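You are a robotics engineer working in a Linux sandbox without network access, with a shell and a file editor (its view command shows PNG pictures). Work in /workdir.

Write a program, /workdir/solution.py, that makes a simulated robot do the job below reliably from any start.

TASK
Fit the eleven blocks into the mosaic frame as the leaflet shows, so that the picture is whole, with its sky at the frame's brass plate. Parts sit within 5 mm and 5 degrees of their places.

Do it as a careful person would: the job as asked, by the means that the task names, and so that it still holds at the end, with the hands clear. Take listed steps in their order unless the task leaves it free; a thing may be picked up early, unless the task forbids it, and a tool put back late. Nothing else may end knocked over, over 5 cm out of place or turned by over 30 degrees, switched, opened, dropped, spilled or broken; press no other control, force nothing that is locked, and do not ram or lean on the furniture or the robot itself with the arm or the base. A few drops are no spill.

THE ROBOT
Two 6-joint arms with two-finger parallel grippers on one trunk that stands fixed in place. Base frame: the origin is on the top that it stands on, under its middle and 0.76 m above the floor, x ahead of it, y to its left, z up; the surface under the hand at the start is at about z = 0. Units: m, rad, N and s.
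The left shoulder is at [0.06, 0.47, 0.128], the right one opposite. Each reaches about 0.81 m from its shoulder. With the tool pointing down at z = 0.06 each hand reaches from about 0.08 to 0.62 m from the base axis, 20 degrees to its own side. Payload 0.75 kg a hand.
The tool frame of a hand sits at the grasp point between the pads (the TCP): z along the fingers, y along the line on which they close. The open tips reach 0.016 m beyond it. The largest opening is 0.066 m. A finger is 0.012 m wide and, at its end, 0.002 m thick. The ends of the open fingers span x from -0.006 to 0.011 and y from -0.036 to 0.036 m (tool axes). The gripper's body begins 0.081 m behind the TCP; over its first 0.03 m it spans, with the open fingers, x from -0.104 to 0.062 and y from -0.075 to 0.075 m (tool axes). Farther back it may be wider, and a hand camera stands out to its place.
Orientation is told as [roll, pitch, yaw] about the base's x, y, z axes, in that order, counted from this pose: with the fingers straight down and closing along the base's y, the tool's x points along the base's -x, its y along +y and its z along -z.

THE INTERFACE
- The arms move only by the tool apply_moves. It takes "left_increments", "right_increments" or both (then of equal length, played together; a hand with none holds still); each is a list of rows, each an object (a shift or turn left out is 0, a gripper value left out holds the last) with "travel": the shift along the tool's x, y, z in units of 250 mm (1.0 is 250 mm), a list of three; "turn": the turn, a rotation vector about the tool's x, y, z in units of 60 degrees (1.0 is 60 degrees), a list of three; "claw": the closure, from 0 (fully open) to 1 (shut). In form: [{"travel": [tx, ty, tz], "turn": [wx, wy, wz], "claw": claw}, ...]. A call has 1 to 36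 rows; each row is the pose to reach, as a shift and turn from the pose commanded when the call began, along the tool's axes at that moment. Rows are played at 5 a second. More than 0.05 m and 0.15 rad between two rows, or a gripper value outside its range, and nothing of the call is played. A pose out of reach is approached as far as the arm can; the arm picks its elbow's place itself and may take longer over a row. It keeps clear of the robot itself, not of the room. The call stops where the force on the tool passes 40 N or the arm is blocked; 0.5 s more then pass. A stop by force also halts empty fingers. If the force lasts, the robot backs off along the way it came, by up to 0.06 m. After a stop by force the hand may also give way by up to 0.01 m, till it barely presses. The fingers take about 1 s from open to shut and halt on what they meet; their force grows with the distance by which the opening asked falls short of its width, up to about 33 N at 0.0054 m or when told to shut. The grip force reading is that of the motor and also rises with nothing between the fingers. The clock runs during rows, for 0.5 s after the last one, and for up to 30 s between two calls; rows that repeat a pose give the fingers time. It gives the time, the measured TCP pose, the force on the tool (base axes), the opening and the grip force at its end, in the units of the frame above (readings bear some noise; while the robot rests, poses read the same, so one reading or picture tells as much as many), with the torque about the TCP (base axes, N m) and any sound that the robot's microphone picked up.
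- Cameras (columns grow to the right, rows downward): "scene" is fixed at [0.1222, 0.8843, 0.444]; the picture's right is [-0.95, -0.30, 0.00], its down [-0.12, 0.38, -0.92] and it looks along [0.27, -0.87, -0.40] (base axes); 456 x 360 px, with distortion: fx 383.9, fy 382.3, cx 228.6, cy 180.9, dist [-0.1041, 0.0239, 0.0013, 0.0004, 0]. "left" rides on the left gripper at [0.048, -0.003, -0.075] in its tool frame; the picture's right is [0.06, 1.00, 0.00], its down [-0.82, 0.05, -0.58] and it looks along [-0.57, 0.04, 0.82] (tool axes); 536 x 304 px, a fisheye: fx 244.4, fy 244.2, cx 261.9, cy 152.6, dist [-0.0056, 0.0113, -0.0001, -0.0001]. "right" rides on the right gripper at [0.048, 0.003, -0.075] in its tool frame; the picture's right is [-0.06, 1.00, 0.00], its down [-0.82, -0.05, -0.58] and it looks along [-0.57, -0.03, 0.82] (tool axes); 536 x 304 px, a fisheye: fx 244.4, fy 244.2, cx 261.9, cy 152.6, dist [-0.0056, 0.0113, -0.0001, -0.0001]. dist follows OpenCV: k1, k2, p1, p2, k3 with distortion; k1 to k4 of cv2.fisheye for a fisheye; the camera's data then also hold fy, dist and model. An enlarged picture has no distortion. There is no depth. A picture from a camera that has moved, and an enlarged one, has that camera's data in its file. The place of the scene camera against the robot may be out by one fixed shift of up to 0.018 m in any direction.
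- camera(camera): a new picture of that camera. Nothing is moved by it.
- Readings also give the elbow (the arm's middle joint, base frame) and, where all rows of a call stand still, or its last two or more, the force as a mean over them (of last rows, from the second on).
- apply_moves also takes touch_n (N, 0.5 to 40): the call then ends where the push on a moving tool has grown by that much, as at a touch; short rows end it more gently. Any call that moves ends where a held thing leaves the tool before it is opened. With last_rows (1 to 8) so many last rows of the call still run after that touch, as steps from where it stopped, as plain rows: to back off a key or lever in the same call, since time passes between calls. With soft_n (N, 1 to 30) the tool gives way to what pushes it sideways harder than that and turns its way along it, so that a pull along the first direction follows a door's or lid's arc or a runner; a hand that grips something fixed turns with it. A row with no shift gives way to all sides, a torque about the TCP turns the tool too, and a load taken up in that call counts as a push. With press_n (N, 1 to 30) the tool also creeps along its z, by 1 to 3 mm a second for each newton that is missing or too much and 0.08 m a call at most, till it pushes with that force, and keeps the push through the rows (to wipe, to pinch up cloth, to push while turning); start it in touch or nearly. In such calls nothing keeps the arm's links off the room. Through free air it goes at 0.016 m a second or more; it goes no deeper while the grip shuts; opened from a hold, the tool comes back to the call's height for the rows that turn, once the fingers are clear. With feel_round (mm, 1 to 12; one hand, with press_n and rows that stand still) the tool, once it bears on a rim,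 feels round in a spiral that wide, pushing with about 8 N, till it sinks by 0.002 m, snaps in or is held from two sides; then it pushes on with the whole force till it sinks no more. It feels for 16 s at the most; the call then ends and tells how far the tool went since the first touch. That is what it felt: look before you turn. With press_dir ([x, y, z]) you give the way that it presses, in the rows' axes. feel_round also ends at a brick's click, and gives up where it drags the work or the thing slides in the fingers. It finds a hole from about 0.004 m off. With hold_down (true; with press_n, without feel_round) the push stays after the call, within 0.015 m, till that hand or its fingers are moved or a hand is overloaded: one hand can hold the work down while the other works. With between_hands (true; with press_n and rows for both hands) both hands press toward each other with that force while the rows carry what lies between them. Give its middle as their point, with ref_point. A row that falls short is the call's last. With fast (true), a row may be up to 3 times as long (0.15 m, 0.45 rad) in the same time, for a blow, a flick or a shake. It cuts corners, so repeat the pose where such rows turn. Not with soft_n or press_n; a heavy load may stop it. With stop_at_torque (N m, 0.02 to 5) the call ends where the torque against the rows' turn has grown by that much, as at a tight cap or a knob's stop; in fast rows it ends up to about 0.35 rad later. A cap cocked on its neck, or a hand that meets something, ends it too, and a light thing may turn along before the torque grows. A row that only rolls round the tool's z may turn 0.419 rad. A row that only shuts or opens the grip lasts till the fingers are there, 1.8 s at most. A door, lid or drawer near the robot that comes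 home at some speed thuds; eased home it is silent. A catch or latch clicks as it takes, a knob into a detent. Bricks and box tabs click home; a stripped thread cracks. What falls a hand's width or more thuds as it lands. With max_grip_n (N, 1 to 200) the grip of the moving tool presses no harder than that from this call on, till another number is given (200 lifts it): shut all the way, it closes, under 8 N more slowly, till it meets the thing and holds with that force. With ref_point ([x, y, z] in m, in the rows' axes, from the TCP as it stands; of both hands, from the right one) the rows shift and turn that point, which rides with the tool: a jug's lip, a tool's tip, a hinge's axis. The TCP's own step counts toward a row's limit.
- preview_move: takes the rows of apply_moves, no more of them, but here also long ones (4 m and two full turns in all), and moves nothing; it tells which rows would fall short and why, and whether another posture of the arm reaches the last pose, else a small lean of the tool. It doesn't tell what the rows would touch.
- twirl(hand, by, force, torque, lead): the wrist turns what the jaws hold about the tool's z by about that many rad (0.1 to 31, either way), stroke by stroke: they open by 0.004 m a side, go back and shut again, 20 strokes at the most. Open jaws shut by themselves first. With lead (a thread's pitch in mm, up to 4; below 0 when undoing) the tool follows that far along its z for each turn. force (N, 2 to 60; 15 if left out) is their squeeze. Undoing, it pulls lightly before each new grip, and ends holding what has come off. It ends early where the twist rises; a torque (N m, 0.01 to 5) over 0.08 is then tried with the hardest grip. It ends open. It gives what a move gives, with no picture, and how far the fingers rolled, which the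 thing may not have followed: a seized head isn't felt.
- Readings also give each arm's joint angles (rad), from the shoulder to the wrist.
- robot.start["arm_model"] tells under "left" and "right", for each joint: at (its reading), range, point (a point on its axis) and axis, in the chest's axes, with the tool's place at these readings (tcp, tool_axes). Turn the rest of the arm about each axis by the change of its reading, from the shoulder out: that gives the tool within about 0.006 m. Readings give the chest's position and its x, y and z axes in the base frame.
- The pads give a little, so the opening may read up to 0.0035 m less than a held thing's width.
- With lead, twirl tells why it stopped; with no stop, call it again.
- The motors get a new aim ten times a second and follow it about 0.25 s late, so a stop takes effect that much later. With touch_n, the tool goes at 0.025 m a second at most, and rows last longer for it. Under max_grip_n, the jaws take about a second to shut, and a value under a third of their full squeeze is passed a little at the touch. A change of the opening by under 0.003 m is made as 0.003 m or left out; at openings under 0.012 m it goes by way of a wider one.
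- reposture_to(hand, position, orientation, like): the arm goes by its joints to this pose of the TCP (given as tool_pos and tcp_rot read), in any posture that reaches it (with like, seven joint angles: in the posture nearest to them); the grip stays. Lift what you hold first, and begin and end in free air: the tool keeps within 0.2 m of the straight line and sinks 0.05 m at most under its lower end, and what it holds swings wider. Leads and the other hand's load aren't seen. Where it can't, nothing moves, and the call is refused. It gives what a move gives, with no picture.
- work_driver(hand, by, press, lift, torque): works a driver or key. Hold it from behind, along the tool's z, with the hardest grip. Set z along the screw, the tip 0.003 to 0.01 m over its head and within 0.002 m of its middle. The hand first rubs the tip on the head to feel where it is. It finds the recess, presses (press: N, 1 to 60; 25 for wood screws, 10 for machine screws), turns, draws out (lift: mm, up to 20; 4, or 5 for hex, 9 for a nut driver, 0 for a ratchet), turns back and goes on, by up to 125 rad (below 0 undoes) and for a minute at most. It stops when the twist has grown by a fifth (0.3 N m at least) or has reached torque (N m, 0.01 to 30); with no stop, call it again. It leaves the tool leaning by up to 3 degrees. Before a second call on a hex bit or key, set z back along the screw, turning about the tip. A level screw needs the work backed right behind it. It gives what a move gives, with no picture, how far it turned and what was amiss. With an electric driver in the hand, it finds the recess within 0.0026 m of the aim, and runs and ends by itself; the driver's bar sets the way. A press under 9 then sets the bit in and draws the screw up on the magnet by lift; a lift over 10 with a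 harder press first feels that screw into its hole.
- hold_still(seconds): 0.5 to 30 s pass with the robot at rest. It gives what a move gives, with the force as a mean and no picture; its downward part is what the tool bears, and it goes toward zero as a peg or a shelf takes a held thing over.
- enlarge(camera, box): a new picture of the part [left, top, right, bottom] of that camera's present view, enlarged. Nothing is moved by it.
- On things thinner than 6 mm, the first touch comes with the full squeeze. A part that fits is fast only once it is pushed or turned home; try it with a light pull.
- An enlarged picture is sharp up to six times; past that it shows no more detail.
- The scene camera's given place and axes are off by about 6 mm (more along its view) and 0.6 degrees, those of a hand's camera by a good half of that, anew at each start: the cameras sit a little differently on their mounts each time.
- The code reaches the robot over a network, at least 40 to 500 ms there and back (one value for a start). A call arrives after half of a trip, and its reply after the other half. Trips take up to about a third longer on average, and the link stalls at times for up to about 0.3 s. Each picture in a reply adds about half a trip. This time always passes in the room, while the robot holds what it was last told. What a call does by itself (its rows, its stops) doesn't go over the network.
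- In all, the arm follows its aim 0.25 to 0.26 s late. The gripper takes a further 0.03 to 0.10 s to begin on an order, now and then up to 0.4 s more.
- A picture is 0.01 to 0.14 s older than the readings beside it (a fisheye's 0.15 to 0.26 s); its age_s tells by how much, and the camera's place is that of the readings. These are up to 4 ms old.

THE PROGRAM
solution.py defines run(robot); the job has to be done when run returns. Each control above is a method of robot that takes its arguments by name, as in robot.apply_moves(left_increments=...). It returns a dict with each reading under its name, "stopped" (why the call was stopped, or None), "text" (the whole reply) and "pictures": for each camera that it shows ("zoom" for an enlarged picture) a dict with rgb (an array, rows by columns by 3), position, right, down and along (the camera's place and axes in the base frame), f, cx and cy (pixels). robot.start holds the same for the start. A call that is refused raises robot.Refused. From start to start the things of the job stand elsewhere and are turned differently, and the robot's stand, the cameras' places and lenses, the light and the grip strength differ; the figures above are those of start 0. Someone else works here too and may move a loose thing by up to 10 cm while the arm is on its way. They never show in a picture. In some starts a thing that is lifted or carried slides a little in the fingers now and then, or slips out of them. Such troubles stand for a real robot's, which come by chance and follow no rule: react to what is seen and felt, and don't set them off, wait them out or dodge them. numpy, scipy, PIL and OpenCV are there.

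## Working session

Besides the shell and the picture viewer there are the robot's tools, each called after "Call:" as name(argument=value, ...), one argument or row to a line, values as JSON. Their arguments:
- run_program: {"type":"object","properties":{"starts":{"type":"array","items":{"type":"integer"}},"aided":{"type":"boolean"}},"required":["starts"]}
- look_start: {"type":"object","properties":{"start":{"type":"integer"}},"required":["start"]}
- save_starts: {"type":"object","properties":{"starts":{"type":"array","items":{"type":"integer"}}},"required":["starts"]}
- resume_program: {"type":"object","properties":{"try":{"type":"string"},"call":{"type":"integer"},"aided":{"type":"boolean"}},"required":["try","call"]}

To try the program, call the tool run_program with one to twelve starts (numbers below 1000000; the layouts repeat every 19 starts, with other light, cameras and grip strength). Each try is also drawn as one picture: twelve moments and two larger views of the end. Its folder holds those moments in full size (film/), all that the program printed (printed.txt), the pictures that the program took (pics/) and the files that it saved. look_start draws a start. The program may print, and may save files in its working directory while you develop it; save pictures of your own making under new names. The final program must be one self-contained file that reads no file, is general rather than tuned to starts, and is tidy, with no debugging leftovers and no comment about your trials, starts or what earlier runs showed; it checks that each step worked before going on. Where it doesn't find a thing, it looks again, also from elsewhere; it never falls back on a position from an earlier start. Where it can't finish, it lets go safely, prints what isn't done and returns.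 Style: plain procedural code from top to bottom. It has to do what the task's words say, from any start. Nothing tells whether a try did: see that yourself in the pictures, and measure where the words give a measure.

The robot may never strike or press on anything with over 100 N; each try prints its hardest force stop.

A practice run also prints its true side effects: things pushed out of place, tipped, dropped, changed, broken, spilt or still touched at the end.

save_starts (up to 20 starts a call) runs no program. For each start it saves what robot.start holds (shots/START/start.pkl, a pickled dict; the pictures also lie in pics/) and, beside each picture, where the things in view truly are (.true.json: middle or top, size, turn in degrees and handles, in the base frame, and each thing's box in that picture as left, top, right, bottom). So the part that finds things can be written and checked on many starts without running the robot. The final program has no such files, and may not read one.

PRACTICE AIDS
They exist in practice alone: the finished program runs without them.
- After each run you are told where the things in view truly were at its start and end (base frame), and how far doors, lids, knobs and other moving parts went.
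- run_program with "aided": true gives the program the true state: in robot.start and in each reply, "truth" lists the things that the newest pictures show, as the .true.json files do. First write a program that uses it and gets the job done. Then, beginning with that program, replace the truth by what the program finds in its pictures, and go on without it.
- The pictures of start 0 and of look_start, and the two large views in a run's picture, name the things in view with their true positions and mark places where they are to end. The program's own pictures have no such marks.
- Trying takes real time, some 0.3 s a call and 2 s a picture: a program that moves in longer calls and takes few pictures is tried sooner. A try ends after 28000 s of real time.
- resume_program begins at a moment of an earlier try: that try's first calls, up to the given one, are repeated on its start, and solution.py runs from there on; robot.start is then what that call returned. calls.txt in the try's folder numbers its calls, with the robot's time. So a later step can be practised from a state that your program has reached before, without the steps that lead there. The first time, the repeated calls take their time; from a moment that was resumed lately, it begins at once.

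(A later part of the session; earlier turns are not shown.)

View /workdir/v/a.png

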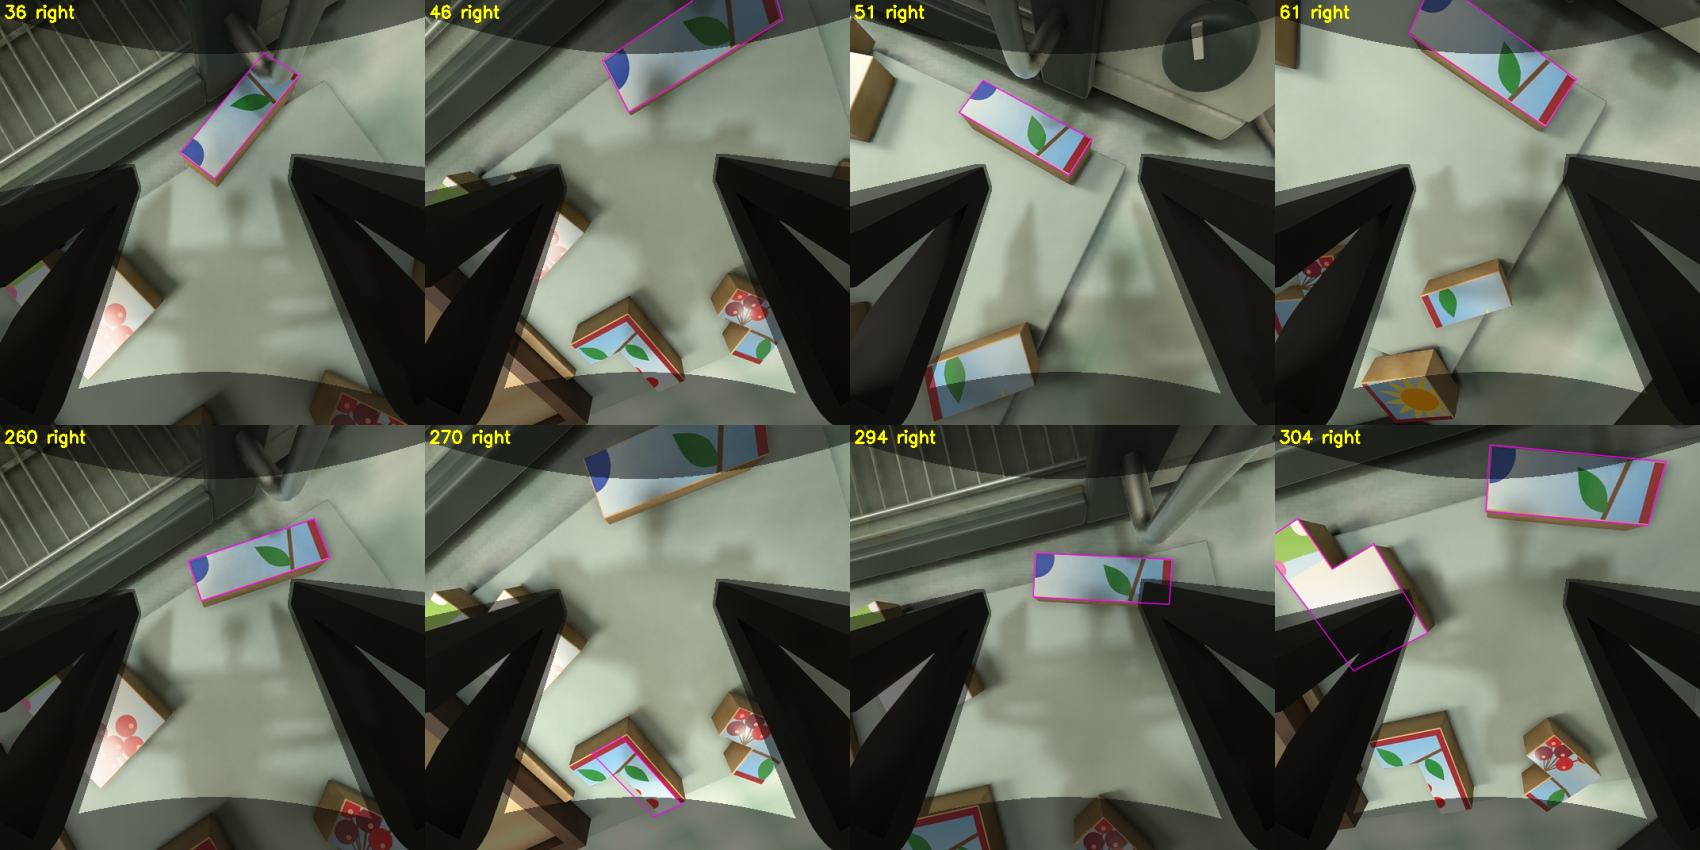

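```bash
cd /workdir && ls && wc -l src/* && cat build.sh && cat dev/h_body.py && cat dev/t32.py
```

```text
bak
build.sh
dev
pics
runs
shots
solution.py
src
start0
v
    25 src/0_debug.py
   161 src/a_geometry.py
   196 src/b_models.py
   367 src/c_vision.py
   403 src/d_arm.py
   278 src/e_look.py
   306 src/f_plan.py
   414 src/g_task.py
  2150 total
#!/bin/bash
# build.sh [final]: joins src/ into solution.py
cd /workdir
python - "$1" <<'PY'
import glob,sys,re
final=sys.argv[1]=='final'
parts=[open(f).read().rstrip('\n') for f in sorted(glob.glob('src/[a-z]_*.py'))]
text='\n\n\n'.join(parts)+'\n'
if final:
    text=''.join(l for l in text.splitlines(True) if not l.rstrip().endswith('#D'))
else:
    text+='\n\n'+open('src/0_debug.py').read()
open('solution.py','w').write(text)
compile(text,'solution.py','exec');print(len(text.splitlines()),'lines')
PY


def assemble(job):
    persist(job, 2, stand_by)
    arm, lens = job.arms[0], job.robot.start["pictures"]["scene"]
    eye = read_camera(lens)
    out = []
    for yaw, opening in ((2.0, 0.066), (2.0, 0.042), (2.0, 0), (0.43, 0.042), (-1.14, 0.042)):
        tool = pose([0.33, 0.42, 0.30], rot([0, 0, yaw]) @ DOWN)
        follow(job, arm, np.linspace(arm.joints, inverse(arm, tool), 12)[1:], opening, 6)
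        c = carry(inv(eye), tool[:3, 3] + [0, 0, 0.07]); u, v = c[:2] / c[2] * lens["f"] + [lens["cx"], lens["cy"]]
        r = job.robot.enlarge(camera="scene", box=[int(u - 95), max(int(v - 85), 0), int(u + 95), int(v + 85)])
        out.append((r["pictures"]["zoom"], read_tool(r, "left"), arm.width))
    pickle.dump(out, open("body.pkl", "wb"))
    return False
from lib import *
ims=[]
for p,tool,w in pickle.load(open(glob.glob('../runs/042_start228/body.pkl')[0],'rb')):
    v=new_view(p,read_camera(p));im=p['rgb'].copy()
    for r in BODY:
        r=np.reshape(r,(3,2))*MM
        C=np.array([[r[0,i],r[1,j],r[2,k]] for i in (0,1) for j in (0,1) for k in (0,1)])
        px=project(v,carry(inv(v.camera)@tool,C))
        for a in range(8):
            for b in (1,2,4):
                if a&b: cv2.line(im,tuple(np.int32(px[a])),tuple(np.int32(px[a^b])),(255,0,0),1)
    for a in project(v,carry(inv(v.camera)@tool,finger_points(w))): cv2.circle(im,tuple(np.int32(a)),1,(0,255,0),-1)
    im=np.uint8(255*(im/255.)**.6)
    print(im.shape);ims.append(cv2.resize(im,(600,540)))
sheet(ims,3,'../v/a.png',1)
```

```bash
cd /workdir && cat src/f_plan.py
```

```text
# ---------------------------------------------------------------- choosing a grip

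DEPTH = 8.5 * MM
PLAY = 6 * MM  # how far the fingers open to let go
HOVER = 0.036


def spans(spots, x):
    """The stretches of cells that the line at x crosses, as their middles and lengths."""
    ys = np.sort(spots[np.abs(spots[:, 0] - x) < CELL / 2, 1])
    runs = np.split(ys, np.nonzero(np.diff(ys) > 1.5 * CELL)[0] + 1)
    return {(round(run.mean(), 5), len(run)) for run in runs if len(run)}


def new_grip(tip, turn, width, cost, spare=0.015, least=0.0017):
    """A grip, with the tool's pose in the block's axes and the least room that the open fingers need."""
    return SimpleNamespace(tool=pose(tip, turn) @ pose(-TIP), width=width, cost=cost, least=least,
                           opening=min(width + spare, WIDEST))


def side_grips(key, pitches=(0, -15, 15, -28, 28, -40, 38)):
    """Ways to hold the block by two opposite sides; at a pitch over 90 degrees the hand comes from its back."""
    result = []
    for quarter in range(4):
        turn = rot([0, 0, quarter * np.pi / 2])
        spots = CELLS[key] @ turn[:2, :2]
        for x in np.arange(spots[:, 0].min() - 0.007, spots[:, 0].max() + 0.008, 0.007):
            for y, count in sorted(spans(spots, x - 0.006) & spans(spots, x + 0.006)):
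                for pitch in np.radians(pitches) if count < 3 else ():
                    slant, depth = np.arcsin(np.sin(pitch)), DEPTH - 0.004 * abs(np.arcsin(np.sin(pitch)))
                    cost = [20, 8] @ np.abs([x, y] - spots.mean(0)) + (3.5 if slant < 0 else 2.5) * slant ** 2
                    result.append(new_grip(turn @ [x, y, -depth if np.cos(pitch) > 0 else depth - THICK],
                                           turn @ rot([0, pitch, 0]) @ DOWN, count * CELL - 2 * INSET, cost))
    return result


def face_grips(key, place):
    """Ways to hold a block that leans or stands by its print and its back; in the last, one finger wedges in."""
    result, uphill = [], place[2, :3] * [1, 1, 0] / np.sin(tilt_of(place))
    spots = at_height(SPOTS[key], -THICK / 2)
    for spot in spots[spots @ uphill > (spots @ uphill).max() - 0.02]:
        lever = np.linalg.norm(np.cross(spot - np.r_[CELLS[key].mean(0), -THICK / 2], uphill))
        tip = spot + (CELL / 2 - INSET - DEPTH) * uphill
        for across in (np.eye(3)[2], -np.eye(3)[2]):
            for pitch in np.radians([0, -15, 15, -28, 28]):
                turn = np.c_[np.cross(uphill, across), across, -uphill] @ rot([0, pitch, 0])
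                for roll, spare, least in [(roll, 0.015 + 0.01 * abs(roll), 0.0017) for roll in (0, -0.25, 0.25, -0.5, 0.5)
                                           ] + [(0.25, 0.008, -0.005)]:
                    result.append(new_grip(tip, turn @ rot([roll * across[2], 0, 0]), THICK,
                                           1 + 1000 * lever ** 2 + 3 * pitch ** 2 + 3 * abs(roll) + (least < 0), spare, least))
    return result


def grips(key, place):
    """Ways to hold the block as it lies."""
    tilt = tilt_of(place)
    return ((side_grips(key) if tilt < ASKEW else [])
            + (side_grips(key, (135, 225)) if tilt > np.pi - ASKEW else [])
            + (face_grips(key, place) if TILTED < tilt < np.pi - TILTED else []))


def is_upright(tool):
    """Whether a tool with this pose in the block's axes holds it by its sides, from above its print."""
    return abs(tool[2, 1]) < 0.5 and tool[2, 2] < 0


def squared(tool):
    """The tool's pose in the block's axes once the pads have turned the block flat against them."""
    return nudged(tool @ pose(TIP), np.r_[0, 0, 0, np.cross(tool[:3, 1], tool[:3, 1].round())]) @ pose(-TIP)


def release(key, place, tool):
    """Where a tool with this pose in the block's axes lets go of it to leave it at a level place.

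    Held by its faces, the block is stood aslant on an edge, so that it falls on its
    back. Held from its back, it is stood on a side, to be taken by its faces next.
    """
    if is_upright(tool):
        return place @ tool
    tool = squared(tool)
    way = np.r_[max(standing_sides(key), key=lambda side: side @ tool[:2, 2]), 0]
    edge = max(at_height(outline(key), -THICK), key=lambda corner: corner @ way)
    angle, back = (0.79, 0) if abs(tool[2, 1]) > 0.5 else (np.pi / 2, 0.025)
    return place @ pose(edge - back * way, tipped(way, angle)) @ pose(-edge) @ tool


def strain(job, arm, scene, tools, extra, least):
    """A cost for passing through these poses that grows near joint limits and obstacles; infinite if impossible."""
    postures = [posture(job, arm, tool) for tool in tools]
    if any(joints is None for joints in postures) or np.ptp(postures, axis=0).max() > 1:
        return np.inf
    cost = 0
    for joints in postures:
        body, fingers = room_for(job, arm, scene, joints, extra)
        if body < 0 or fingers < least:
            return np.inf
        margin = margins(joints)
        cost = max(cost, 60 * max(0.012 - body, 0) + 150 * max(3 * least - fingers, 0)
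                   + 3 * max(0.35 - margin[2], 0) + 8 * max(0.1 - margin.min(), 0))
    return cost


def pick_cost(job, arm, scene, tool, grip, slack=0):
    tools = [tool @ pose([0, 0, -back]) for back in (0, 0.02, 0.05)] + [shifted(tool, [0, 0, 0.025])]
    return strain(job, arm, scene, tools, finger_points(grip.opening), grip.least - slack)


def seat_cost(job, arm, scene, key, grip):
    """Fingers that must stop on a neighbour's top and let the block fall the last bit cost extra."""
    tool = job.mosaic @ home(key) @ grip.tool
    for rise in (0, 0.003, DEPTH + 0.003):
        tools = [shifted(tool, [0, 0, z]) for z in (rise, HOVER)]
        cost = strain(job, arm, scene, tools, finger_points(grip.width + PLAY + 0.003), 0.0003)
        if cost < np.inf:
            break
    return cost + 100 * rise


def can_seat(job, arm):
    """Whether the hand can bring its block home as it holds it now."""
    tool = job.mosaic @ home(arm.held) @ inv(arm.hold)
    postures = [posture(job, arm, shifted(tool, [0, 0, z])) for z in (0.005, HOVER)]
    return all(joints is not None and room_for(job, arm, scenery(job, job.blocks), joints, TIP[None])[0] > -0.004
               for joints in postures)


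def stages(job, key, scene, ends):
    """Free, level places on the board and on the table, those nearest to the given ones first."""
    places, corners = [], block_points(key)
    corners = corners[corners[:, 2] == 0]
    for x, y, yaw in np.mgrid[-0.24:0.07:0.03, -0.36:0.37:0.06, 0:6.28:np.pi / 6].reshape(3, -1).T:
        place = pose([x, y, THICK + BOARD_Z * (x > -0.12)], [0, 0, yaw])
        top = carry(place, corners)
        if (x < -0.12 or top[:, 0].min() > -0.12) and distance(top, np.vstack([scene.low, scene.tall])) > 0.0195:
            places.append(place)
    return sorted(places, key=lambda place: sum(np.linalg.norm(gap(end, place) * [1, 1, 1, 0, 0, 0.04]) for end in ends))


def can_carry(job, arm, scene, key, grip, goal):
    """Whether clear ways lead to the block and from there to over the tool's goal."""
    tool = job.blocks[key] @ grip.tool
    return bool(route(job, arm, scenery(job, job.blocks), tool_of(job, arm), tool @ pose([0, 0, -0.05]),
                      finger_points(WIDEST))
                and route(job, arm, scene, shifted(tool, [0, 0, 0.025]), shifted(goal, [0, 0, HOVER]),
                          load_of(key, inv(squared(grip.tool)), grip.width)))


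def best_of_each_kind(options):
    """Of the possible options, the cheapest for each arm and each attitude of the hand, cheapest first."""
    kinds = {}
    for cost, arm, grip in sorted(options, key=lambda option: option[0]):
        if cost < np.inf:
            kinds.setdefault((arm.name, *grip.tool[:3, :3].round(2).ravel()), (cost, arm, grip))
    return list(kinds.values())


def cheapest(job, scene, key, place, options):
    """The option that costs least when the block is to be let go or gripped at this place as well."""
    best = (np.inf, None, None)
    for cost, arm, grip in options:
        if cost < best[0]:
            cost += pick_cost(job, arm, scene, release(key, place, grip.tool), grip)
            best = min(best, (cost, arm, grip), key=lambda option: option[0])
    return best


def plan(job, key):
    """The arm, the grip and, if the block must be put down and taken anew on its way, the place for that."""
    place, everything, rest = job.blocks[key], scenery(job, job.blocks), scenery(job, covers_of(job, key))
    takes, seats, plans = [], [], []
    for grip in grips(key, place):
        for arm in job.arms:
            failures = sum(other == key and np.abs(tool - grip.tool).max() < 0.1 for other, tool in job.tried)
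            taking = grip.cost + pick_cost(job, arm, everything, place @ grip.tool, grip) + 0.6 * failures
            takes.append((taking, arm, grip))
            if taking < np.inf and is_upright(grip.tool):
                plans.append((taking + seat_cost(job, arm, rest, key, grip), arm, grip, None))
    seats = [(grip.cost + seat_cost(job, arm, rest, key, grip), arm, grip)
             for grip in side_grips(key) for arm in job.arms]
    takes, seats = best_of_each_kind(takes), best_of_each_kind(seats)
    plans = [option for option in plans if option[0] < np.inf]
    if takes and seats and all(option[0] > takes[0][0] + seats[0][0] + 1.5 for option in plans):
        staged = []
        for stage in stages(job, key, rest, [place, job.mosaic @ home(key)]):
            there = scenery(job, dict(job.blocks, **{key: stage}))
            onward = cheapest(job, there, key, stage, seats)[0]
            cost, arm, grip = cheapest(job, rest, key, stage, takes if onward < np.inf else [])
            staged += [(cost + onward + 1.5, arm, grip, stage)] if arm else []
            if len(staged) > 30:
                break
        plans += staged
    for cost, arm, grip, stage in sorted(plans, key=lambda option: round(option[0], 1))[:25]:
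        goal = release(key, job.mosaic @ home(key) if stage is None else stage, grip.tool)
        if can_carry(job, arm, rest, key, grip, goal):
            say(job, "plan", key, arm.name, "cost", round(cost, 2), "at", mm(carry(grip.tool, TIP)), "width", round(grip.width, 3), "yaw", round(np.degrees(yaw_of(grip.tool @ pose(turn=DOWN)))), "pitch", round(np.degrees(np.arcsin(grip.tool[2, 0]))), "stage", None if stage is None else mm(gap(np.eye(4), stage)))  #D
            return arm, grip, stage
    return None


# ---------------------------------------------------------------- choosing a stroke

def trace(job, key, move):
    """The postures along a stroke's path, as far as the hand has room, and the shift that they make.

    The pads hold the better the steeper and the harder they bear, so the hand straightens up and presses as it goes.
    """
    arm, scene, postures, made, lean = move.arm, scenery(job, covers_of(job, key)), [], np.zeros(3), move.lean
    corners = [np.zeros(3), *move.path]
    shifts = [shift for a, b in zip(corners, corners[1:]) for shift in np.linspace(a, b, int(np.linalg.norm(b - a) / 0.002) + 2)]
    for count, shift in enumerate(shifts):
        press = min(0.006 + 0.0015 * count, 0.013)
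        for less, needed in ((0.03 * np.sign(lean) * (abs(lean) > 0.3 and count > 0), 0.004), (0, -0.004)):
            tool = shifted(move.tool @ pose(move.contact, [0, lean - less - move.lean, 0]) @ pose(-move.contact), shift)
            touching, pressing = posture(job, arm, tool), posture(job, arm, shifted(tool, [0, 0, -press]))
            if (touching is not None and pressing is not None
                    and (room_for(job, arm, scene, touching, finger_points(0)) > np.array([needed, -0.004])).all()):
                postures, made, lean = postures + [pressing], shift, lean - less
                break
        else:
            break
    return (postures, made) if np.linalg.norm(made) >= min(move.least, np.linalg.norm(corners[-1])) else (None, None)


def stroke(job, key, spots, path, least=0.02):
    """How the closed fingertips can lie on one of these spots of the block's top and draw it along a path, or None.

    The hand must have room to go at least the given length of it. Only the pads
    hold by friction, so it leans only about the line on which the fingers close.
    """
    place, scene, fingers, options = job.blocks[key], scenery(job, covers_of(job, key)), finger_points(0), []
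    beginning = path[0] * min(1, 0.02 / np.linalg.norm(path[0]))
    for lean, toward in [(sign * lean, toward) for lean in (0, 12, 20, 28, 34, 40, 45, 50, 55) for sign in (1, -1)
                         for toward in range(0, 360, 10) if lean or sign > 0]:
        turn = Rotation.from_euler("yz", [lean, toward], degrees=True).as_matrix() @ DOWN
        contact = TIP - [0.005 * np.sign(np.round(turn[:, 0] @ place[:3, 2], 1)), 0, 0]
        top_in_view = turn @ [0.32, 0, -0.95] @ place[:3, 2] > 0.45
        for rank, spot in enumerate(spots if top_in_view else ()):
            tool = pose(carry(place, [*spot, 0]), turn) @ pose(-contact)
            tools = [tool, tool @ pose([0, 0, -0.05]), shifted(tool, [0, 0, 0.01]), shifted(tool, beginning)]
            for arm in job.arms:
                cost = abs(lean) / 40 + 0.1 * rank
                if all(cost < option.cost + 0.3 for option in options):
                    cost += strain(job, arm, scene, tools, fingers, -0.0012)
                    if cost < np.inf and posture(job, arm, shifted(tool, [0, 0, -0.013])) is not None:
                        options.append(SimpleNamespace(cost=cost, arm=arm, tool=tool, spot=np.r_[spot, 0], path=path,
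                                                       least=least, contact=contact, lean=np.radians(lean)))
    for move in sorted(options, key=lambda option: option.cost)[:20]:
        if trace(job, key, move)[0] and route(job, move.arm, scenery(job, job.blocks), tool_of(job, move.arm),
                                              move.tool @ pose([0, 0, -0.05]), finger_points(WIDEST)):
            say(job, "stroke", key, move.arm.name, "cost", round(move.cost, 2), "spot", mm(move.spot), "shift", mm(path), "axis", move.tool[:3, 2].round(2), "x", move.tool[:3, 0].round(2))  #D
            return move
    return None


def can_grip(job, key, place, others, most):
    """Whether the block can be gripped by its sides at this place, among these others, at a cost under most."""
    scene = scenery(job, dict(others, **{key: place}))
    return any(pick_cost(job, arm, scene, place @ grip.tool, grip) < most
               for grip in sorted(side_grips(key), key=lambda grip: grip.cost) for arm in job.arms)


def draw_along(job, key, way, shift):
    """A stroke that shifts the block, or None.

    A tilted block is first pressed flat, from near its upper edge, and then has to go well away from where it fell.
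    """
    place, spots, ahead = job.blocks[key], SPOTS[key][:5], way @ job.blocks[key][:3, :2]
    if tilt_of(place) < TILTED:
        return stroke(job, key, [*spots - 0.004 * ahead, *spots], [shift])
    uphill = place[2, :2] / np.sin(tilt_of(place))
    spots = spots[(spots - spots[0]) @ ahead < 0.012] + 0.006 * uphill
    flatten = np.r_[0.012 * place[:2, :2] @ uphill, shift[2] - 0.006 * np.sin(tilt_of(place))]
    return stroke(job, key, spots, [flatten, flatten + shift * [1, 1, 0]], 0.05)


def way_out(job, key):
    """A stroke along the shortest free way that takes the block to where it can be gripped, or None."""
    place = job.blocks[key]
    if tilt_of(place) > ASKEW:
        return None
    rim = carry(levelled(place), at_height(walk(outline(key), 0.005)[0], -0.012))
    angles = np.arctan2(-place[1, 3] / 4, -0.04 - place[0, 3]) + 0.4 * np.array([0, 1, -1, 2, -2, 3, -3, 4, -4, 6, -6, 8])
    ways = at_height(np.c_[np.cos(angles), np.sin(angles)], 0)
    tilted = tilt_of(place) > TILTED
    if tilted:  # drawn straight up its slope, it would roll over
        ways = ways[np.abs(ways @ place[:3, 2]) < 0.8 * np.sin(tilt_of(place))]
    for others in (covers_of(job, key), {other: job.blocks[other] for other in job.seated}):
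        scene = scenery(job, others)
        solids = np.vstack([scene.low, scene.tall])
        least = min(distance(rim, solids), 0.002) - 0.001
        for length in (0.06,) if tilted else (0.035, 0.055, 0.08, 0.11):
            for way in ways:
                if all(distance(rim + part * way, solids) > least for part in np.linspace(0, length, 11)):
                    goal = resting(job, key, levelled(shifted(place, length * way), place[2, 3] + 0.006))
                    useful = tilted or can_grip(job, key, goal, others, 0.6)
                    move = useful and draw_along(job, key, way, gap(place, goal)[:3])
                    if move:
                        return move
    return None


def resting(job, key, place):
    """The place lowered till the block meets something."""
    points, solids = block_points(key), scenery(job, covers_of(job, key)).low
    drop = next((z for z in np.arange(0, 0.3, MM) if distance(carry(place, points) - [0, 0, z], solids) < -0.0015), 0)
    return shifted(place, [0, 0, -max(drop - 0.002, 0)])
```

```bash
cd /workdir && cat src/d_arm.py
```

```text
# ---------------------------------------------------------------- the arms

DOWN = np.diag([-1.0, 1.0, -1.0])
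TIP = np.array([3.7, 0, 16.4]) * MM
WIDEST = 0.066
EMPTY = 0.012  # fingers that are closer than this hold no block
# The joints are waist, shoulder, elbow, forearm, wrist and roll; all at 0, the arm points straight up.
AXES = (2, 1, 1, 2, 1, 2)
LOWEST = np.array([-1.31, -1.0, 0.42, -1.9, 0.3, -2.99])
HIGHEST = np.array([1.31, 1.35, 2.7, 1.9, 2.15, 2.99])
SCATTER = np.array([0.0015, 0.0025, 0.005, 0.0015, 0.0022, 0.0015])  # of a joint's small steps
JOINT_SETS = np.array(list(np.ndindex(2, 2, 2, 2, 2, 2)))


class Setback(Exception):
    """A step did not work out."""


def read_tool(reply, name):
    return pose(reply[name + "_tool_pos"], Rotation.from_euler("xyz", reply[name + "_tcp_rot"]).as_matrix() @ DOWN)


def read_camera(picture):
    axes = np.array([picture["right"], picture["down"], picture["along"]]).T
    return pose(picture["position"], Rotation.from_matrix(axes).as_matrix())


def new_arm(start, name, side):
    model, tool = start["arm_model"][name], read_tool(start, name)
    shoulder, elbow, wrist = np.array(model["point"])[[1, 3, 5]]
    upper, fore, hand = np.linalg.norm([elbow - shoulder, wrist - elbow, model["tcp"] - wrist], axis=1)
    mount = inv(tool) @ read_camera(start["pictures"][name])
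    arm = SimpleNamespace(name=name, side=side, shoulder=shoulder + start["chest position"], upper=upper, fore=fore,
                          hand=hand, told_mount=mount, mount=mount, offsets=np.zeros(6), fix=np.zeros(6),
                          width=start[name + "_width"], way=np.zeros(6), stuck=np.zeros(6), held=None, hold=None,
                          astray=False)
    arm.joints = arm.command = inverse(arm, tool)
    return arm


def links(arm, joints):
    """The frames of the six joints and of the tool in the base's axes."""
    frames, frame = [], pose(arm.shoulder)
    for angle, axis, length in zip(joints, AXES, (0, arm.upper, 0, arm.fore, 0, arm.hand)):
        frames.append(frame @ pose(turn=angle * np.eye(3)[axis]))
        frame = frames[-1] @ pose([0, 0, length])
    return frames + [frame]


def jacobian_of(arm, joints):
    *frames, tool = links(arm, joints)
    axes = np.array([frame[:3, axis] for frame, axis in zip(frames, AXES)])
    return np.c_[np.cross(axes, [tool[:3, 3] - frame[:3, 3] for frame in frames]), axes].T


def inverse(arm, tool):
    """The joint angles for a tool pose in the base's axes; out of reach, the elbow is straight."""
    x, y, z = tool[:3, 3] - arm.hand * tool[:3, 2] - arm.shoulder
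    bend = (x * x + y * y + z * z - arm.upper ** 2 - arm.fore ** 2) / (2 * arm.upper * arm.fore)
    waist, elbow = np.arctan2(y, x), np.arccos(np.clip(bend, -1, 1))
    shoulder = np.arctan2(np.hypot(x, y), z) - np.arctan2(arm.fore * np.sin(elbow), arm.upper + arm.fore * np.cos(elbow))
    rest = rot([0, -shoulder - elbow, 0]) @ rot([0, 0, -waist]) @ tool[:3, :3]
    return np.array([waist, shoulder, elbow, np.arctan2(rest[1, 2], rest[0, 2]),
                     np.arccos(np.clip(rest[2, 2], -1, 1)), np.arctan2(rest[2, 1], -rest[2, 0])])


def wrapped(angle):
    return (angle + np.pi) % (2 * np.pi) - np.pi


def tool_of(job, arm, joints=None):
    """Where the tool truly is in the room at these joint readings, or now."""
    joints = arm.joints if joints is None else joints
    return nudged(inv(job.room) @ links(arm, joints + arm.offsets)[-1], arm.fix)


def posture(job, arm, tool):
    """The joint readings at which the tool truly has this pose in the room, or None if they are out of bounds."""
    joints = wrapped(inverse(arm, job.room @ nudged(tool, -arm.fix)) - arm.offsets)
    within = (joints > np.minimum(LOWEST, arm.joints - 0.015)) & (joints < np.maximum(HIGHEST, arm.joints + 0.015))
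    return joints if within.all() else None


def margins(joints):
    return np.minimum(joints - LOWEST, HIGHEST - joints)


def parked(arm):
    """The posture in which the hand waits, high up on its own side."""
    return inverse(arm, pose([0.29, 0.39 * arm.side, 0.22], DOWN))


def learn(job, arm, tool, doubt=np.zeros((6, 6))):
    """Take a tool pose that was seen in the room into the Kalman filter of the room's place and the joints' offsets."""
    seen, joints = job.room @ tool, arm.joints + arm.offsets
    slope = np.zeros((6, 18))
    slope[:, :6] = -np.eye(6)
    slope[:3, 3:6] = -np.cross(np.eye(3), seen[:3, 3] - job.room[:3, 3]).T
    first = 6 + 6 * job.arms.index(arm)
    slope[:, first:first + 6] = jacobian_of(arm, joints)
    job.doubt[:6, :6] += np.diag([0.0001, 0.0001, 0, 0, 0, 0.0003]) ** 2  # the board may slide
    noise = doubt + np.diag([0.0012] * 3 + [0.006] * 3) ** 2
    gain = job.doubt @ slope.T @ np.linalg.inv(slope @ job.doubt @ slope.T + noise)
    steps = (gain @ gap(links(arm, joints)[-1], seen)).reshape(3, 6)
    job.doubt = job.doubt - gain @ slope @ job.doubt
    job.room = nudged(job.room, steps[0])
    for each, step in zip(job.arms, steps[1:]):
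        each.offsets, each.fix = each.offsets + step, np.zeros(6)
    arm.fix = gap(tool_of(job, arm), tool)


def lag(arm, joints, way):
    """How far weight and friction leave each joint from its command when it last turned the given way."""
    radius = arm.upper * np.sin(joints[1]) + arm.fore * np.sin(joints[1] + joints[2])
    return (np.array([0, 0.037 * radius, 0.008, 0, 0, 0])
            - way * np.array([0.0027, 0.028 * radius, 0.007, 0.0027, 0.003, 0.0025]))


def note(job, reply):
    for arm in job.arms:
        arm.joints, arm.width = inverse(arm, read_tool(reply, arm.name)), reply[arm.name + "_width"]
    job.reply = reply  #D


def play(job, arm, commands, opening=None):
    """Send joint commands as rows, adding rows where they lie too far apart."""
    dense = [arm.command]
    for command in commands:
        step = np.abs(gap(links(arm, dense[-1])[-1], links(arm, command)[-1]))
        count = int(max(np.linalg.norm(step[:3]) / 0.047, np.linalg.norm(step[3:]) / 0.143)) + 1
        dense += list(np.linspace(dense[-1], command, count + 1)[1:])
    claw = {} if opening is None else {"claw": float(np.clip(1 - opening / WIDEST, 0, 1))}
    for first in range(1, len(dense), 20):
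        back = inv(links(arm, arm.command)[-1])
        rows = [back @ links(arm, command)[-1] for command in dense[first:first + 20]]
        rows = [dict(claw, travel=(row[:3, 3] / 0.25).tolist(), turn=(rotvec(row) * 3 / np.pi).tolist()) for row in rows]
        reply = job.robot.apply_moves(**{arm.name + "_increments": rows})
        note(job, reply)
        arm.command = dense[first:first + 20][-1]
        job.log.append(dict(tag="move", t=reply["t"], hand=arm.name, command=arm.command, joints=arm.joints, way=arm.way, tool=tool_of(job, arm), force=reply[arm.name + "_wrist_force"], width=arm.width, stopped=reply["stopped"], text=reply["text"] if reply["stopped"] or "sound" in reply["text"] or "hear" in reply["text"] else "")); job.calls += 1  #D
        if reply["stopped"] or "out of reach" in reply["text"]:
            arm.way, arm.astray = np.zeros(6), True
            arm.command = arm.joints - (0 if reply["stopped"] else lag(arm, arm.joints, arm.way))
            raise Setback("the %s arm was stopped: %s" % (arm.name, reply["stopped"] or "out of reach"))


def follow(job, arm, postures, opening=None, rest=2):
    """Go through joint readings, commanding each beyond the joints' friction."""
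    commands, last, arm.stuck = [], arm.joints, np.zeros(6)
    for joints in postures:
        arm.way = np.where(np.abs(joints - last) > 0.0005, np.sign(joints - last), arm.way)
        commands.append(joints - lag(arm, joints, arm.way))
        last = joints
    play(job, arm, commands + commands[-1:] * rest, opening)


def inch(job, arm, tool, point, leeway):
    """One small step toward a pose, exact to about leeway for a point on the tool; tells whether one was of use.

    Every joint that turns adds its scatter, so only those turn that do more good
    than that. The others are commanded to the middle of their friction, where they stick.
    """
    leeway = np.array([leeway, leeway, 0.0013, 0.018, 0.018, leeway / 0.05])
    before, now = arm.joints, job.room @ tool_of(job, arm)
    error = gap(now @ pose(point), job.room @ tool @ pose(point)) / leeway
    slope = jacobian_of(arm, before + arm.offsets)
    slope[:3] += np.cross(slope[3:].T, now[:3, :3] @ point).T
    slopes = slope / leeway[:, None] * JOINT_SETS[:, None]
    steps = np.linalg.pinv(slopes) @ error * JOINT_SETS
    left = ((error - (slopes @ steps[..., None])[..., 0]) ** 2).sum(1)
    step = steps[np.argmin(left + ((slopes ** 2).sum(1) * (SCATTER ** 2 / 2 + (0.06 * steps) ** 2)).sum(1))]
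    say(job, "      inch", mm(error * leeway), "step", mm(step), mm(arm.stuck * (arm.stuck * step > 0)))  #D
    if step.any():
        arm.way = np.where(step, np.sign(step), np.sign(arm.way) * [0, 0.5, 0, 0, 0, 0])
        more = arm.stuck * (arm.stuck * step > 0)
        play(job, arm, [before + step + more - lag(arm, before, arm.way)] * 2)
        arm.stuck = np.clip(more + 0.002 * np.sign(step), -0.005, 0.005) * (step * (arm.joints - before) < step ** 2 / 4)
    return step.any()


def raised(arm, tool, height):
    """The pose from which the shoulder alone lowers the tool by this height onto the given one."""
    step = jacobian_of(arm, arm.joints)[:, 1]
    return nudged(tool, step * height / step[2])


def miss(job, arm, tool, point):
    """How far a point on the tool is from its place at this pose: sideways, counting yaw too, and upward."""
    height = carry(tool_of(job, arm), point)[2] - carry(tool, point)[2]
    off = gap(raised(arm, tool, height) @ pose(point), tool_of(job, arm) @ pose(point))
    return np.linalg.norm(off[[0, 1, 5]] * [1, 1, 0.04]), height


def settle(job, arm, tool, point, leeway, steps=4):
    for _ in range(steps):
        sideways, height = miss(job, arm, tool, point)
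        if (sideways < leeway and abs(height) < 0.0015) or not inch(job, arm, tool, point, leeway / 1.4):
            break


def sink(job, arm, tool, point, leeway, depth):
    """Go down through a pose to this depth below it in gentle steps, lining up first; tells whether it got there."""
    stalls = 0
    for _ in range(12):
        height = miss(job, arm, tool, point)[1]
        if height < 0.0012 - depth or stalls == 2:
            break
        if height > -0.0015 and not stalls:
            settle(job, arm, raised(arm, tool, height), point, leeway, 3)
            height = miss(job, arm, tool, point)[1]
        inch(job, arm, raised(arm, tool, min(max(height - 0.0045, -depth), height - 0.003)), point, 0.0008)
        stalls = stalls + 1 if miss(job, arm, tool, point)[1] > height - 0.0012 else 0
    return miss(job, arm, tool, point)[1] < 0.002 - depth


def set_fingers(job, arm, opening):
    play(job, arm, [arm.command] * 2, opening)


def reposture(job, arm, joints):
    """Go to a posture by the robot's own way, which also sets the command exactly."""
    tool = links(arm, joints)[-1]
    angles = Rotation.from_matrix(tool[:3, :3] @ DOWN).as_euler("xyz")
    note(job, job.robot.reposture_to(hand=arm.name, position=tool[:3, 3].tolist(), orientation=angles.tolist()))
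    arm.command, arm.astray = joints, False
    job.calls += 1  #D


# ---------------------------------------------------------------- keeping clear

# Boxes as x, y and z ranges in millimetres: the workplace in the room's axes, the robot in the base's.
FURNITURE = ((146, 450, -450, -70, 0, 260),  # drying box
             (102, 150, -345, -327, 65, 190),  # its handle
             (125, 150, -425, -385, 60, 100),  # its knob
             (90, 250, -612, -450, 0, 60),  # its cord
             (40, 250, -612, -565, 0, 200),  # its plug
             (-900, 900, -900, -612, 0, 900),  # wall
             (132, 300, -30, 390, 0, 50), (150, 300, -30, 390, 0, 130), (179, 300, -30, 390, 0, 290),  # leaflet
             (38, 102, 418, 482, 0, 60),  # cup
             (25, 260, 482, 620, 0, 60))  # bowl
GROUND = ((-900, 900, -900, 900, -100, 0), (-120, 120, -400, 400, -100, 9))
ROBOT = ((-100, 60, -60, 60, 0, 800), (-40, 145, 385, 555, 0, 30), (-40, 145, -555, -385, 0, 30),
         (-10, 125, 405, 535, 0, 160), (-10, 125, -535, -405, 0, 160))
# In the mosaic's axes: floor, rims and the plate's knob.
FRAME = ((-125, 125, -111, 111, 0, 21), (-112.5, -98.5, -98.5, 98.5, 0, 31), (98.5, 112.5, -98.5, 98.5, 0, 31),
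         (-112.5, 112.5, -98.5, -84.5, 0, 31), (-112.5, 112.5, 84.5, 98.5, 0, 31), (-5, 5, 87, 97, 0, 36))
# In the tool's axes: rail, bracket, camera and motor.
BODY = ((-26, 26, -76, 76, -105, -72), (-113, -25, -23, 23, -145, -100), (26, 63, -13, 13, -95, -65),
        (-35, 40, -42, 42, -215, -105))


def boxes(ranges, frame=np.eye(4)):
    """Solids, one to a row: the pose that leads into the box's own axes, and its half sizes."""
    ranges = np.reshape(ranges, (-1, 3, 2)) * MM
    return np.array([np.r_[inv(frame @ pose(r.mean(1)))[:3].ravel(), (r[:, 1] - r[:, 0]) / 2] for r in ranges])


def block_boxes(key, place):
    half = (CELL / 2 - INSET) / MM
    return boxes([(x - half, x + half, y - half, y + half, -THICK / MM, 0) for x, y in CELLS[key] / MM], place)


def shell(ranges, step):
    """Points on a box's surface."""
    ranges = np.reshape(ranges, (3, 2))
    axes = [np.linspace(low, high, int((high - low) / step) + 2) for low, high in ranges]
    points = np.stack(np.meshgrid(*axes), -1).reshape(-1, 3)
    return points[(points[..., None] == ranges).any((1, 2))] * MM


def finger_points(opening):
    depths = (-70, -50, -30, -15, -4, 3, 8, 12, 16.4)
    profile = [np.interp(depths, (-50, -30, 16.4), sizes) for sizes in
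               ((-24, -18, -1.3), (27, 19, 8.7), (4, 3, 0), (28, 22, 2))]
    points = np.array([(x, y, z) for z, x0, x1, y0, y1 in zip(depths, *profile)
                       for x in (x0, (x0 + x1) / 2, x1) for y in (y0, y1)]) * MM + [0, opening / 2, 0]
    return np.vstack([points, points * [1, -1, 1]])


def block_points(key):
    points = np.vstack([outline(key), walk(outline(key), 0.009)[0], CELLS[key]])
    return np.vstack([at_height(points, 0), at_height(points, -THICK)])


BODY_POINTS = np.vstack([shell(ranges, 18) for ranges in BODY])


def distances(points, solids):
    """Each point's distance from the nearest solid; below 0 inside it."""
    frames = solids[:, :12].reshape(-1, 3, 4)
    beyond = np.abs(frames[:, :, :3] @ points.T + frames[:, :, 3:]) - solids[:, 12:, None]
    return (np.linalg.norm(np.maximum(beyond, 0), axis=1) + np.minimum(beyond.max(1), 0)).min(0)


def distance(points, solids):
    return distances(points, solids).min(initial=1)


def scenery(job, blocks):
    """The solids to keep well away from, and the low ones that the fingers work among."""
    return SimpleNamespace(
        tall=np.vstack([boxes(FURNITURE), boxes(ROBOT, inv(job.room))]),
        low=np.vstack([boxes(GROUND), boxes(FRAME, job.mosaic)] + [block_boxes(*item) for item in blocks.items()]))


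def room_for(job, arm, scene, joints, extra):
    """How much room is to spare at a posture: for the arm and hand, and for the extra points on the tool."""
    frames = [inv(job.room) @ frame for frame in links(arm, joints + arm.offsets)]
    limbs = np.vstack([carry(frames[1], [[-0.05, 0, 0.22], [-0.06, 0, 0.29]]),
                       carry(frames[2], at_height(np.zeros((7, 2)), np.linspace(0, arm.fore, 7)))])
    tool = tool_of(job, arm, joints)
    body, extra = carry(tool, BODY_POINTS), carry(tool, extra)
    return (min(distance(limbs, scene.tall) - 0.05, distance(body, scene.tall) - 0.008,
                distance(body[body[:, 2] < 0.1], scene.low) - 0.008),
            min(distance(extra, scene.tall) - 0.002, distance(extra[extra[:, 2] < 0.1], scene.low)))


def line(job, arm, tools, step=0.035):
    """Postures along straight lines through tool poses, swinging about the vertical the way the roll joint can."""
    ends = [posture(job, arm, tool) for tool in tools]
    if any(end is None for end in ends):
        return None
    postures = ends[:1]
    for start, end, change in zip(tools, tools[1:], np.diff(ends, axis=0)):
        swing = change[0] - change[5] + wrapped(yaw_of(end @ inv(start)) - change[0] + change[5])
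        rest = gap(nudged(start, np.array([0, 0, 0, 0, 0, swing])), end)
        count = int(max(np.linalg.norm(rest[:3]) / step, (abs(swing) + np.linalg.norm(rest[3:])) / 0.125)) + 1
        for part in np.arange(1, count + 1) / count:
            turn = rot([0, 0, (part - 1) * swing]) @ rot(part * rest[3:]) @ rot([0, 0, swing]) @ start[:3, :3]
            postures.append(posture(job, arm, pose(start[:3, 3] + part * rest[:3], turn)))
            if postures[-1] is None or np.abs(postures[-1] - postures[-2]).max() > 0.5:
                return None
    return postures[1:]


def route(job, arm, scene, start, goal, extra):
    """Postures along the shortest of some simple ways that is clear, or None."""
    def via(tool, height, drawn_in, upright):
        x, y, z = carry(tool, [0, 0, -max(height - tool[2, 3], 0) / max(-tool[2, 2], 0.5)])
        turn = rot([0, 0, yaw_of(tool @ pose(turn=DOWN))]) @ DOWN if upright else tool[:3, :3]
        return pose([-0.06, np.clip(y, -0.27, 0.3), z] if drawn_in else [x, y, z], turn)

    def rooms(joints):
        return *room_for(job, arm, scene, joints, extra), distance(carry(tool_of(job, arm, joints), extra), scene.low)

    def clear(postures):
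        return postures and all((rooms(joints) >= needed).all() for joints in postures)

    ends = [posture(job, arm, tool) for tool in (start, goal)]
    if ends[0] is None or ends[1] is None:
        return None
    needed = np.minimum(np.minimum(*map(rooms, ends)) - 0.002, 0.012)
    ways = [[start, goal]]
    for height in (0.09, 0.115, 0.16):
        for first, second, upright in np.ndindex(2, 2, 2):
            leaving = [via(start, height, *how) for how in ((0, 0), (first, 0), (first, upright))]
            arriving = [via(goal, height, *how) for how in ((second, upright), (second, 0), (0, 0))]
            ways.append([start, *leaving, *arriving, goal])
    for way in ways:
        way = [way[0]] + [tool for last, tool in zip(way, way[1:]) if np.abs(tool - last).max() > 1e-6]
        postures = line(job, arm, way if len(way) > 1 else way * 2)
        if clear(postures):
            return postures
    postures = [joints for a, b in ((ends[0], parked(arm)), (parked(arm), ends[1]))
                for joints in np.linspace(a, b, int(np.abs(b - a).max() / 0.06) + 2)[1:]]
    return postures if clear(postures) else None


def load_of(key, hold, opening):
    """Points on the fingers and on the block between them, in the tool's axes."""
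    fingers = finger_points(opening)
    return fingers if key is None else np.vstack([fingers, carry(hold, block_points(key))])


def go(job, arm, goal, opening=None):
    """Take the tool to a pose along a clear way."""
    load = load_of(arm.held, arm.hold, max(arm.width, opening or 0))
    postures = route(job, arm, scenery(job, job.blocks), tool_of(job, arm), goal, load)
    if postures is None:
        raise Setback("no clear way for the %s arm" % arm.name)
    follow(job, arm, postures, opening, 3)


def straight(job, arm, goal, step=0.012, opening=None, rest=2):
    postures = line(job, arm, [tool_of(job, arm), goal], step)
    if postures is None:
        raise Setback("out of the %s arm's reach" % arm.name)
    follow(job, arm, postures, opening, rest)


def back_off(job, arm):
    """Lift the hand clear of what it works among, and put its command right after a stop."""
    tool, scene = tool_of(job, arm), scenery(job, {})
    if tool[2, 3] < 0.08:
        goals = [shifted(tool, shift) for shift in ([0, 0, 0.03], -0.03 * tool[:3, 2], [-0.02, 0, 0.025])]
        postures = [posture(job, arm, goal) for goal in goals]
        rooms = [-1 if joints is None else min(room_for(job, arm, scene, joints, TIP[None])[0], 0) for joints in postures]
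        if max(rooms) > -1:
            follow(job, arm, np.linspace(arm.joints, postures[np.argmax(rooms)], 4)[1:])
        else:
            follow(job, arm, [arm.joints - [0, 0.06, 0, 0, 0, 0]])
    if arm.astray:
        reposture(job, arm, arm.command)
```

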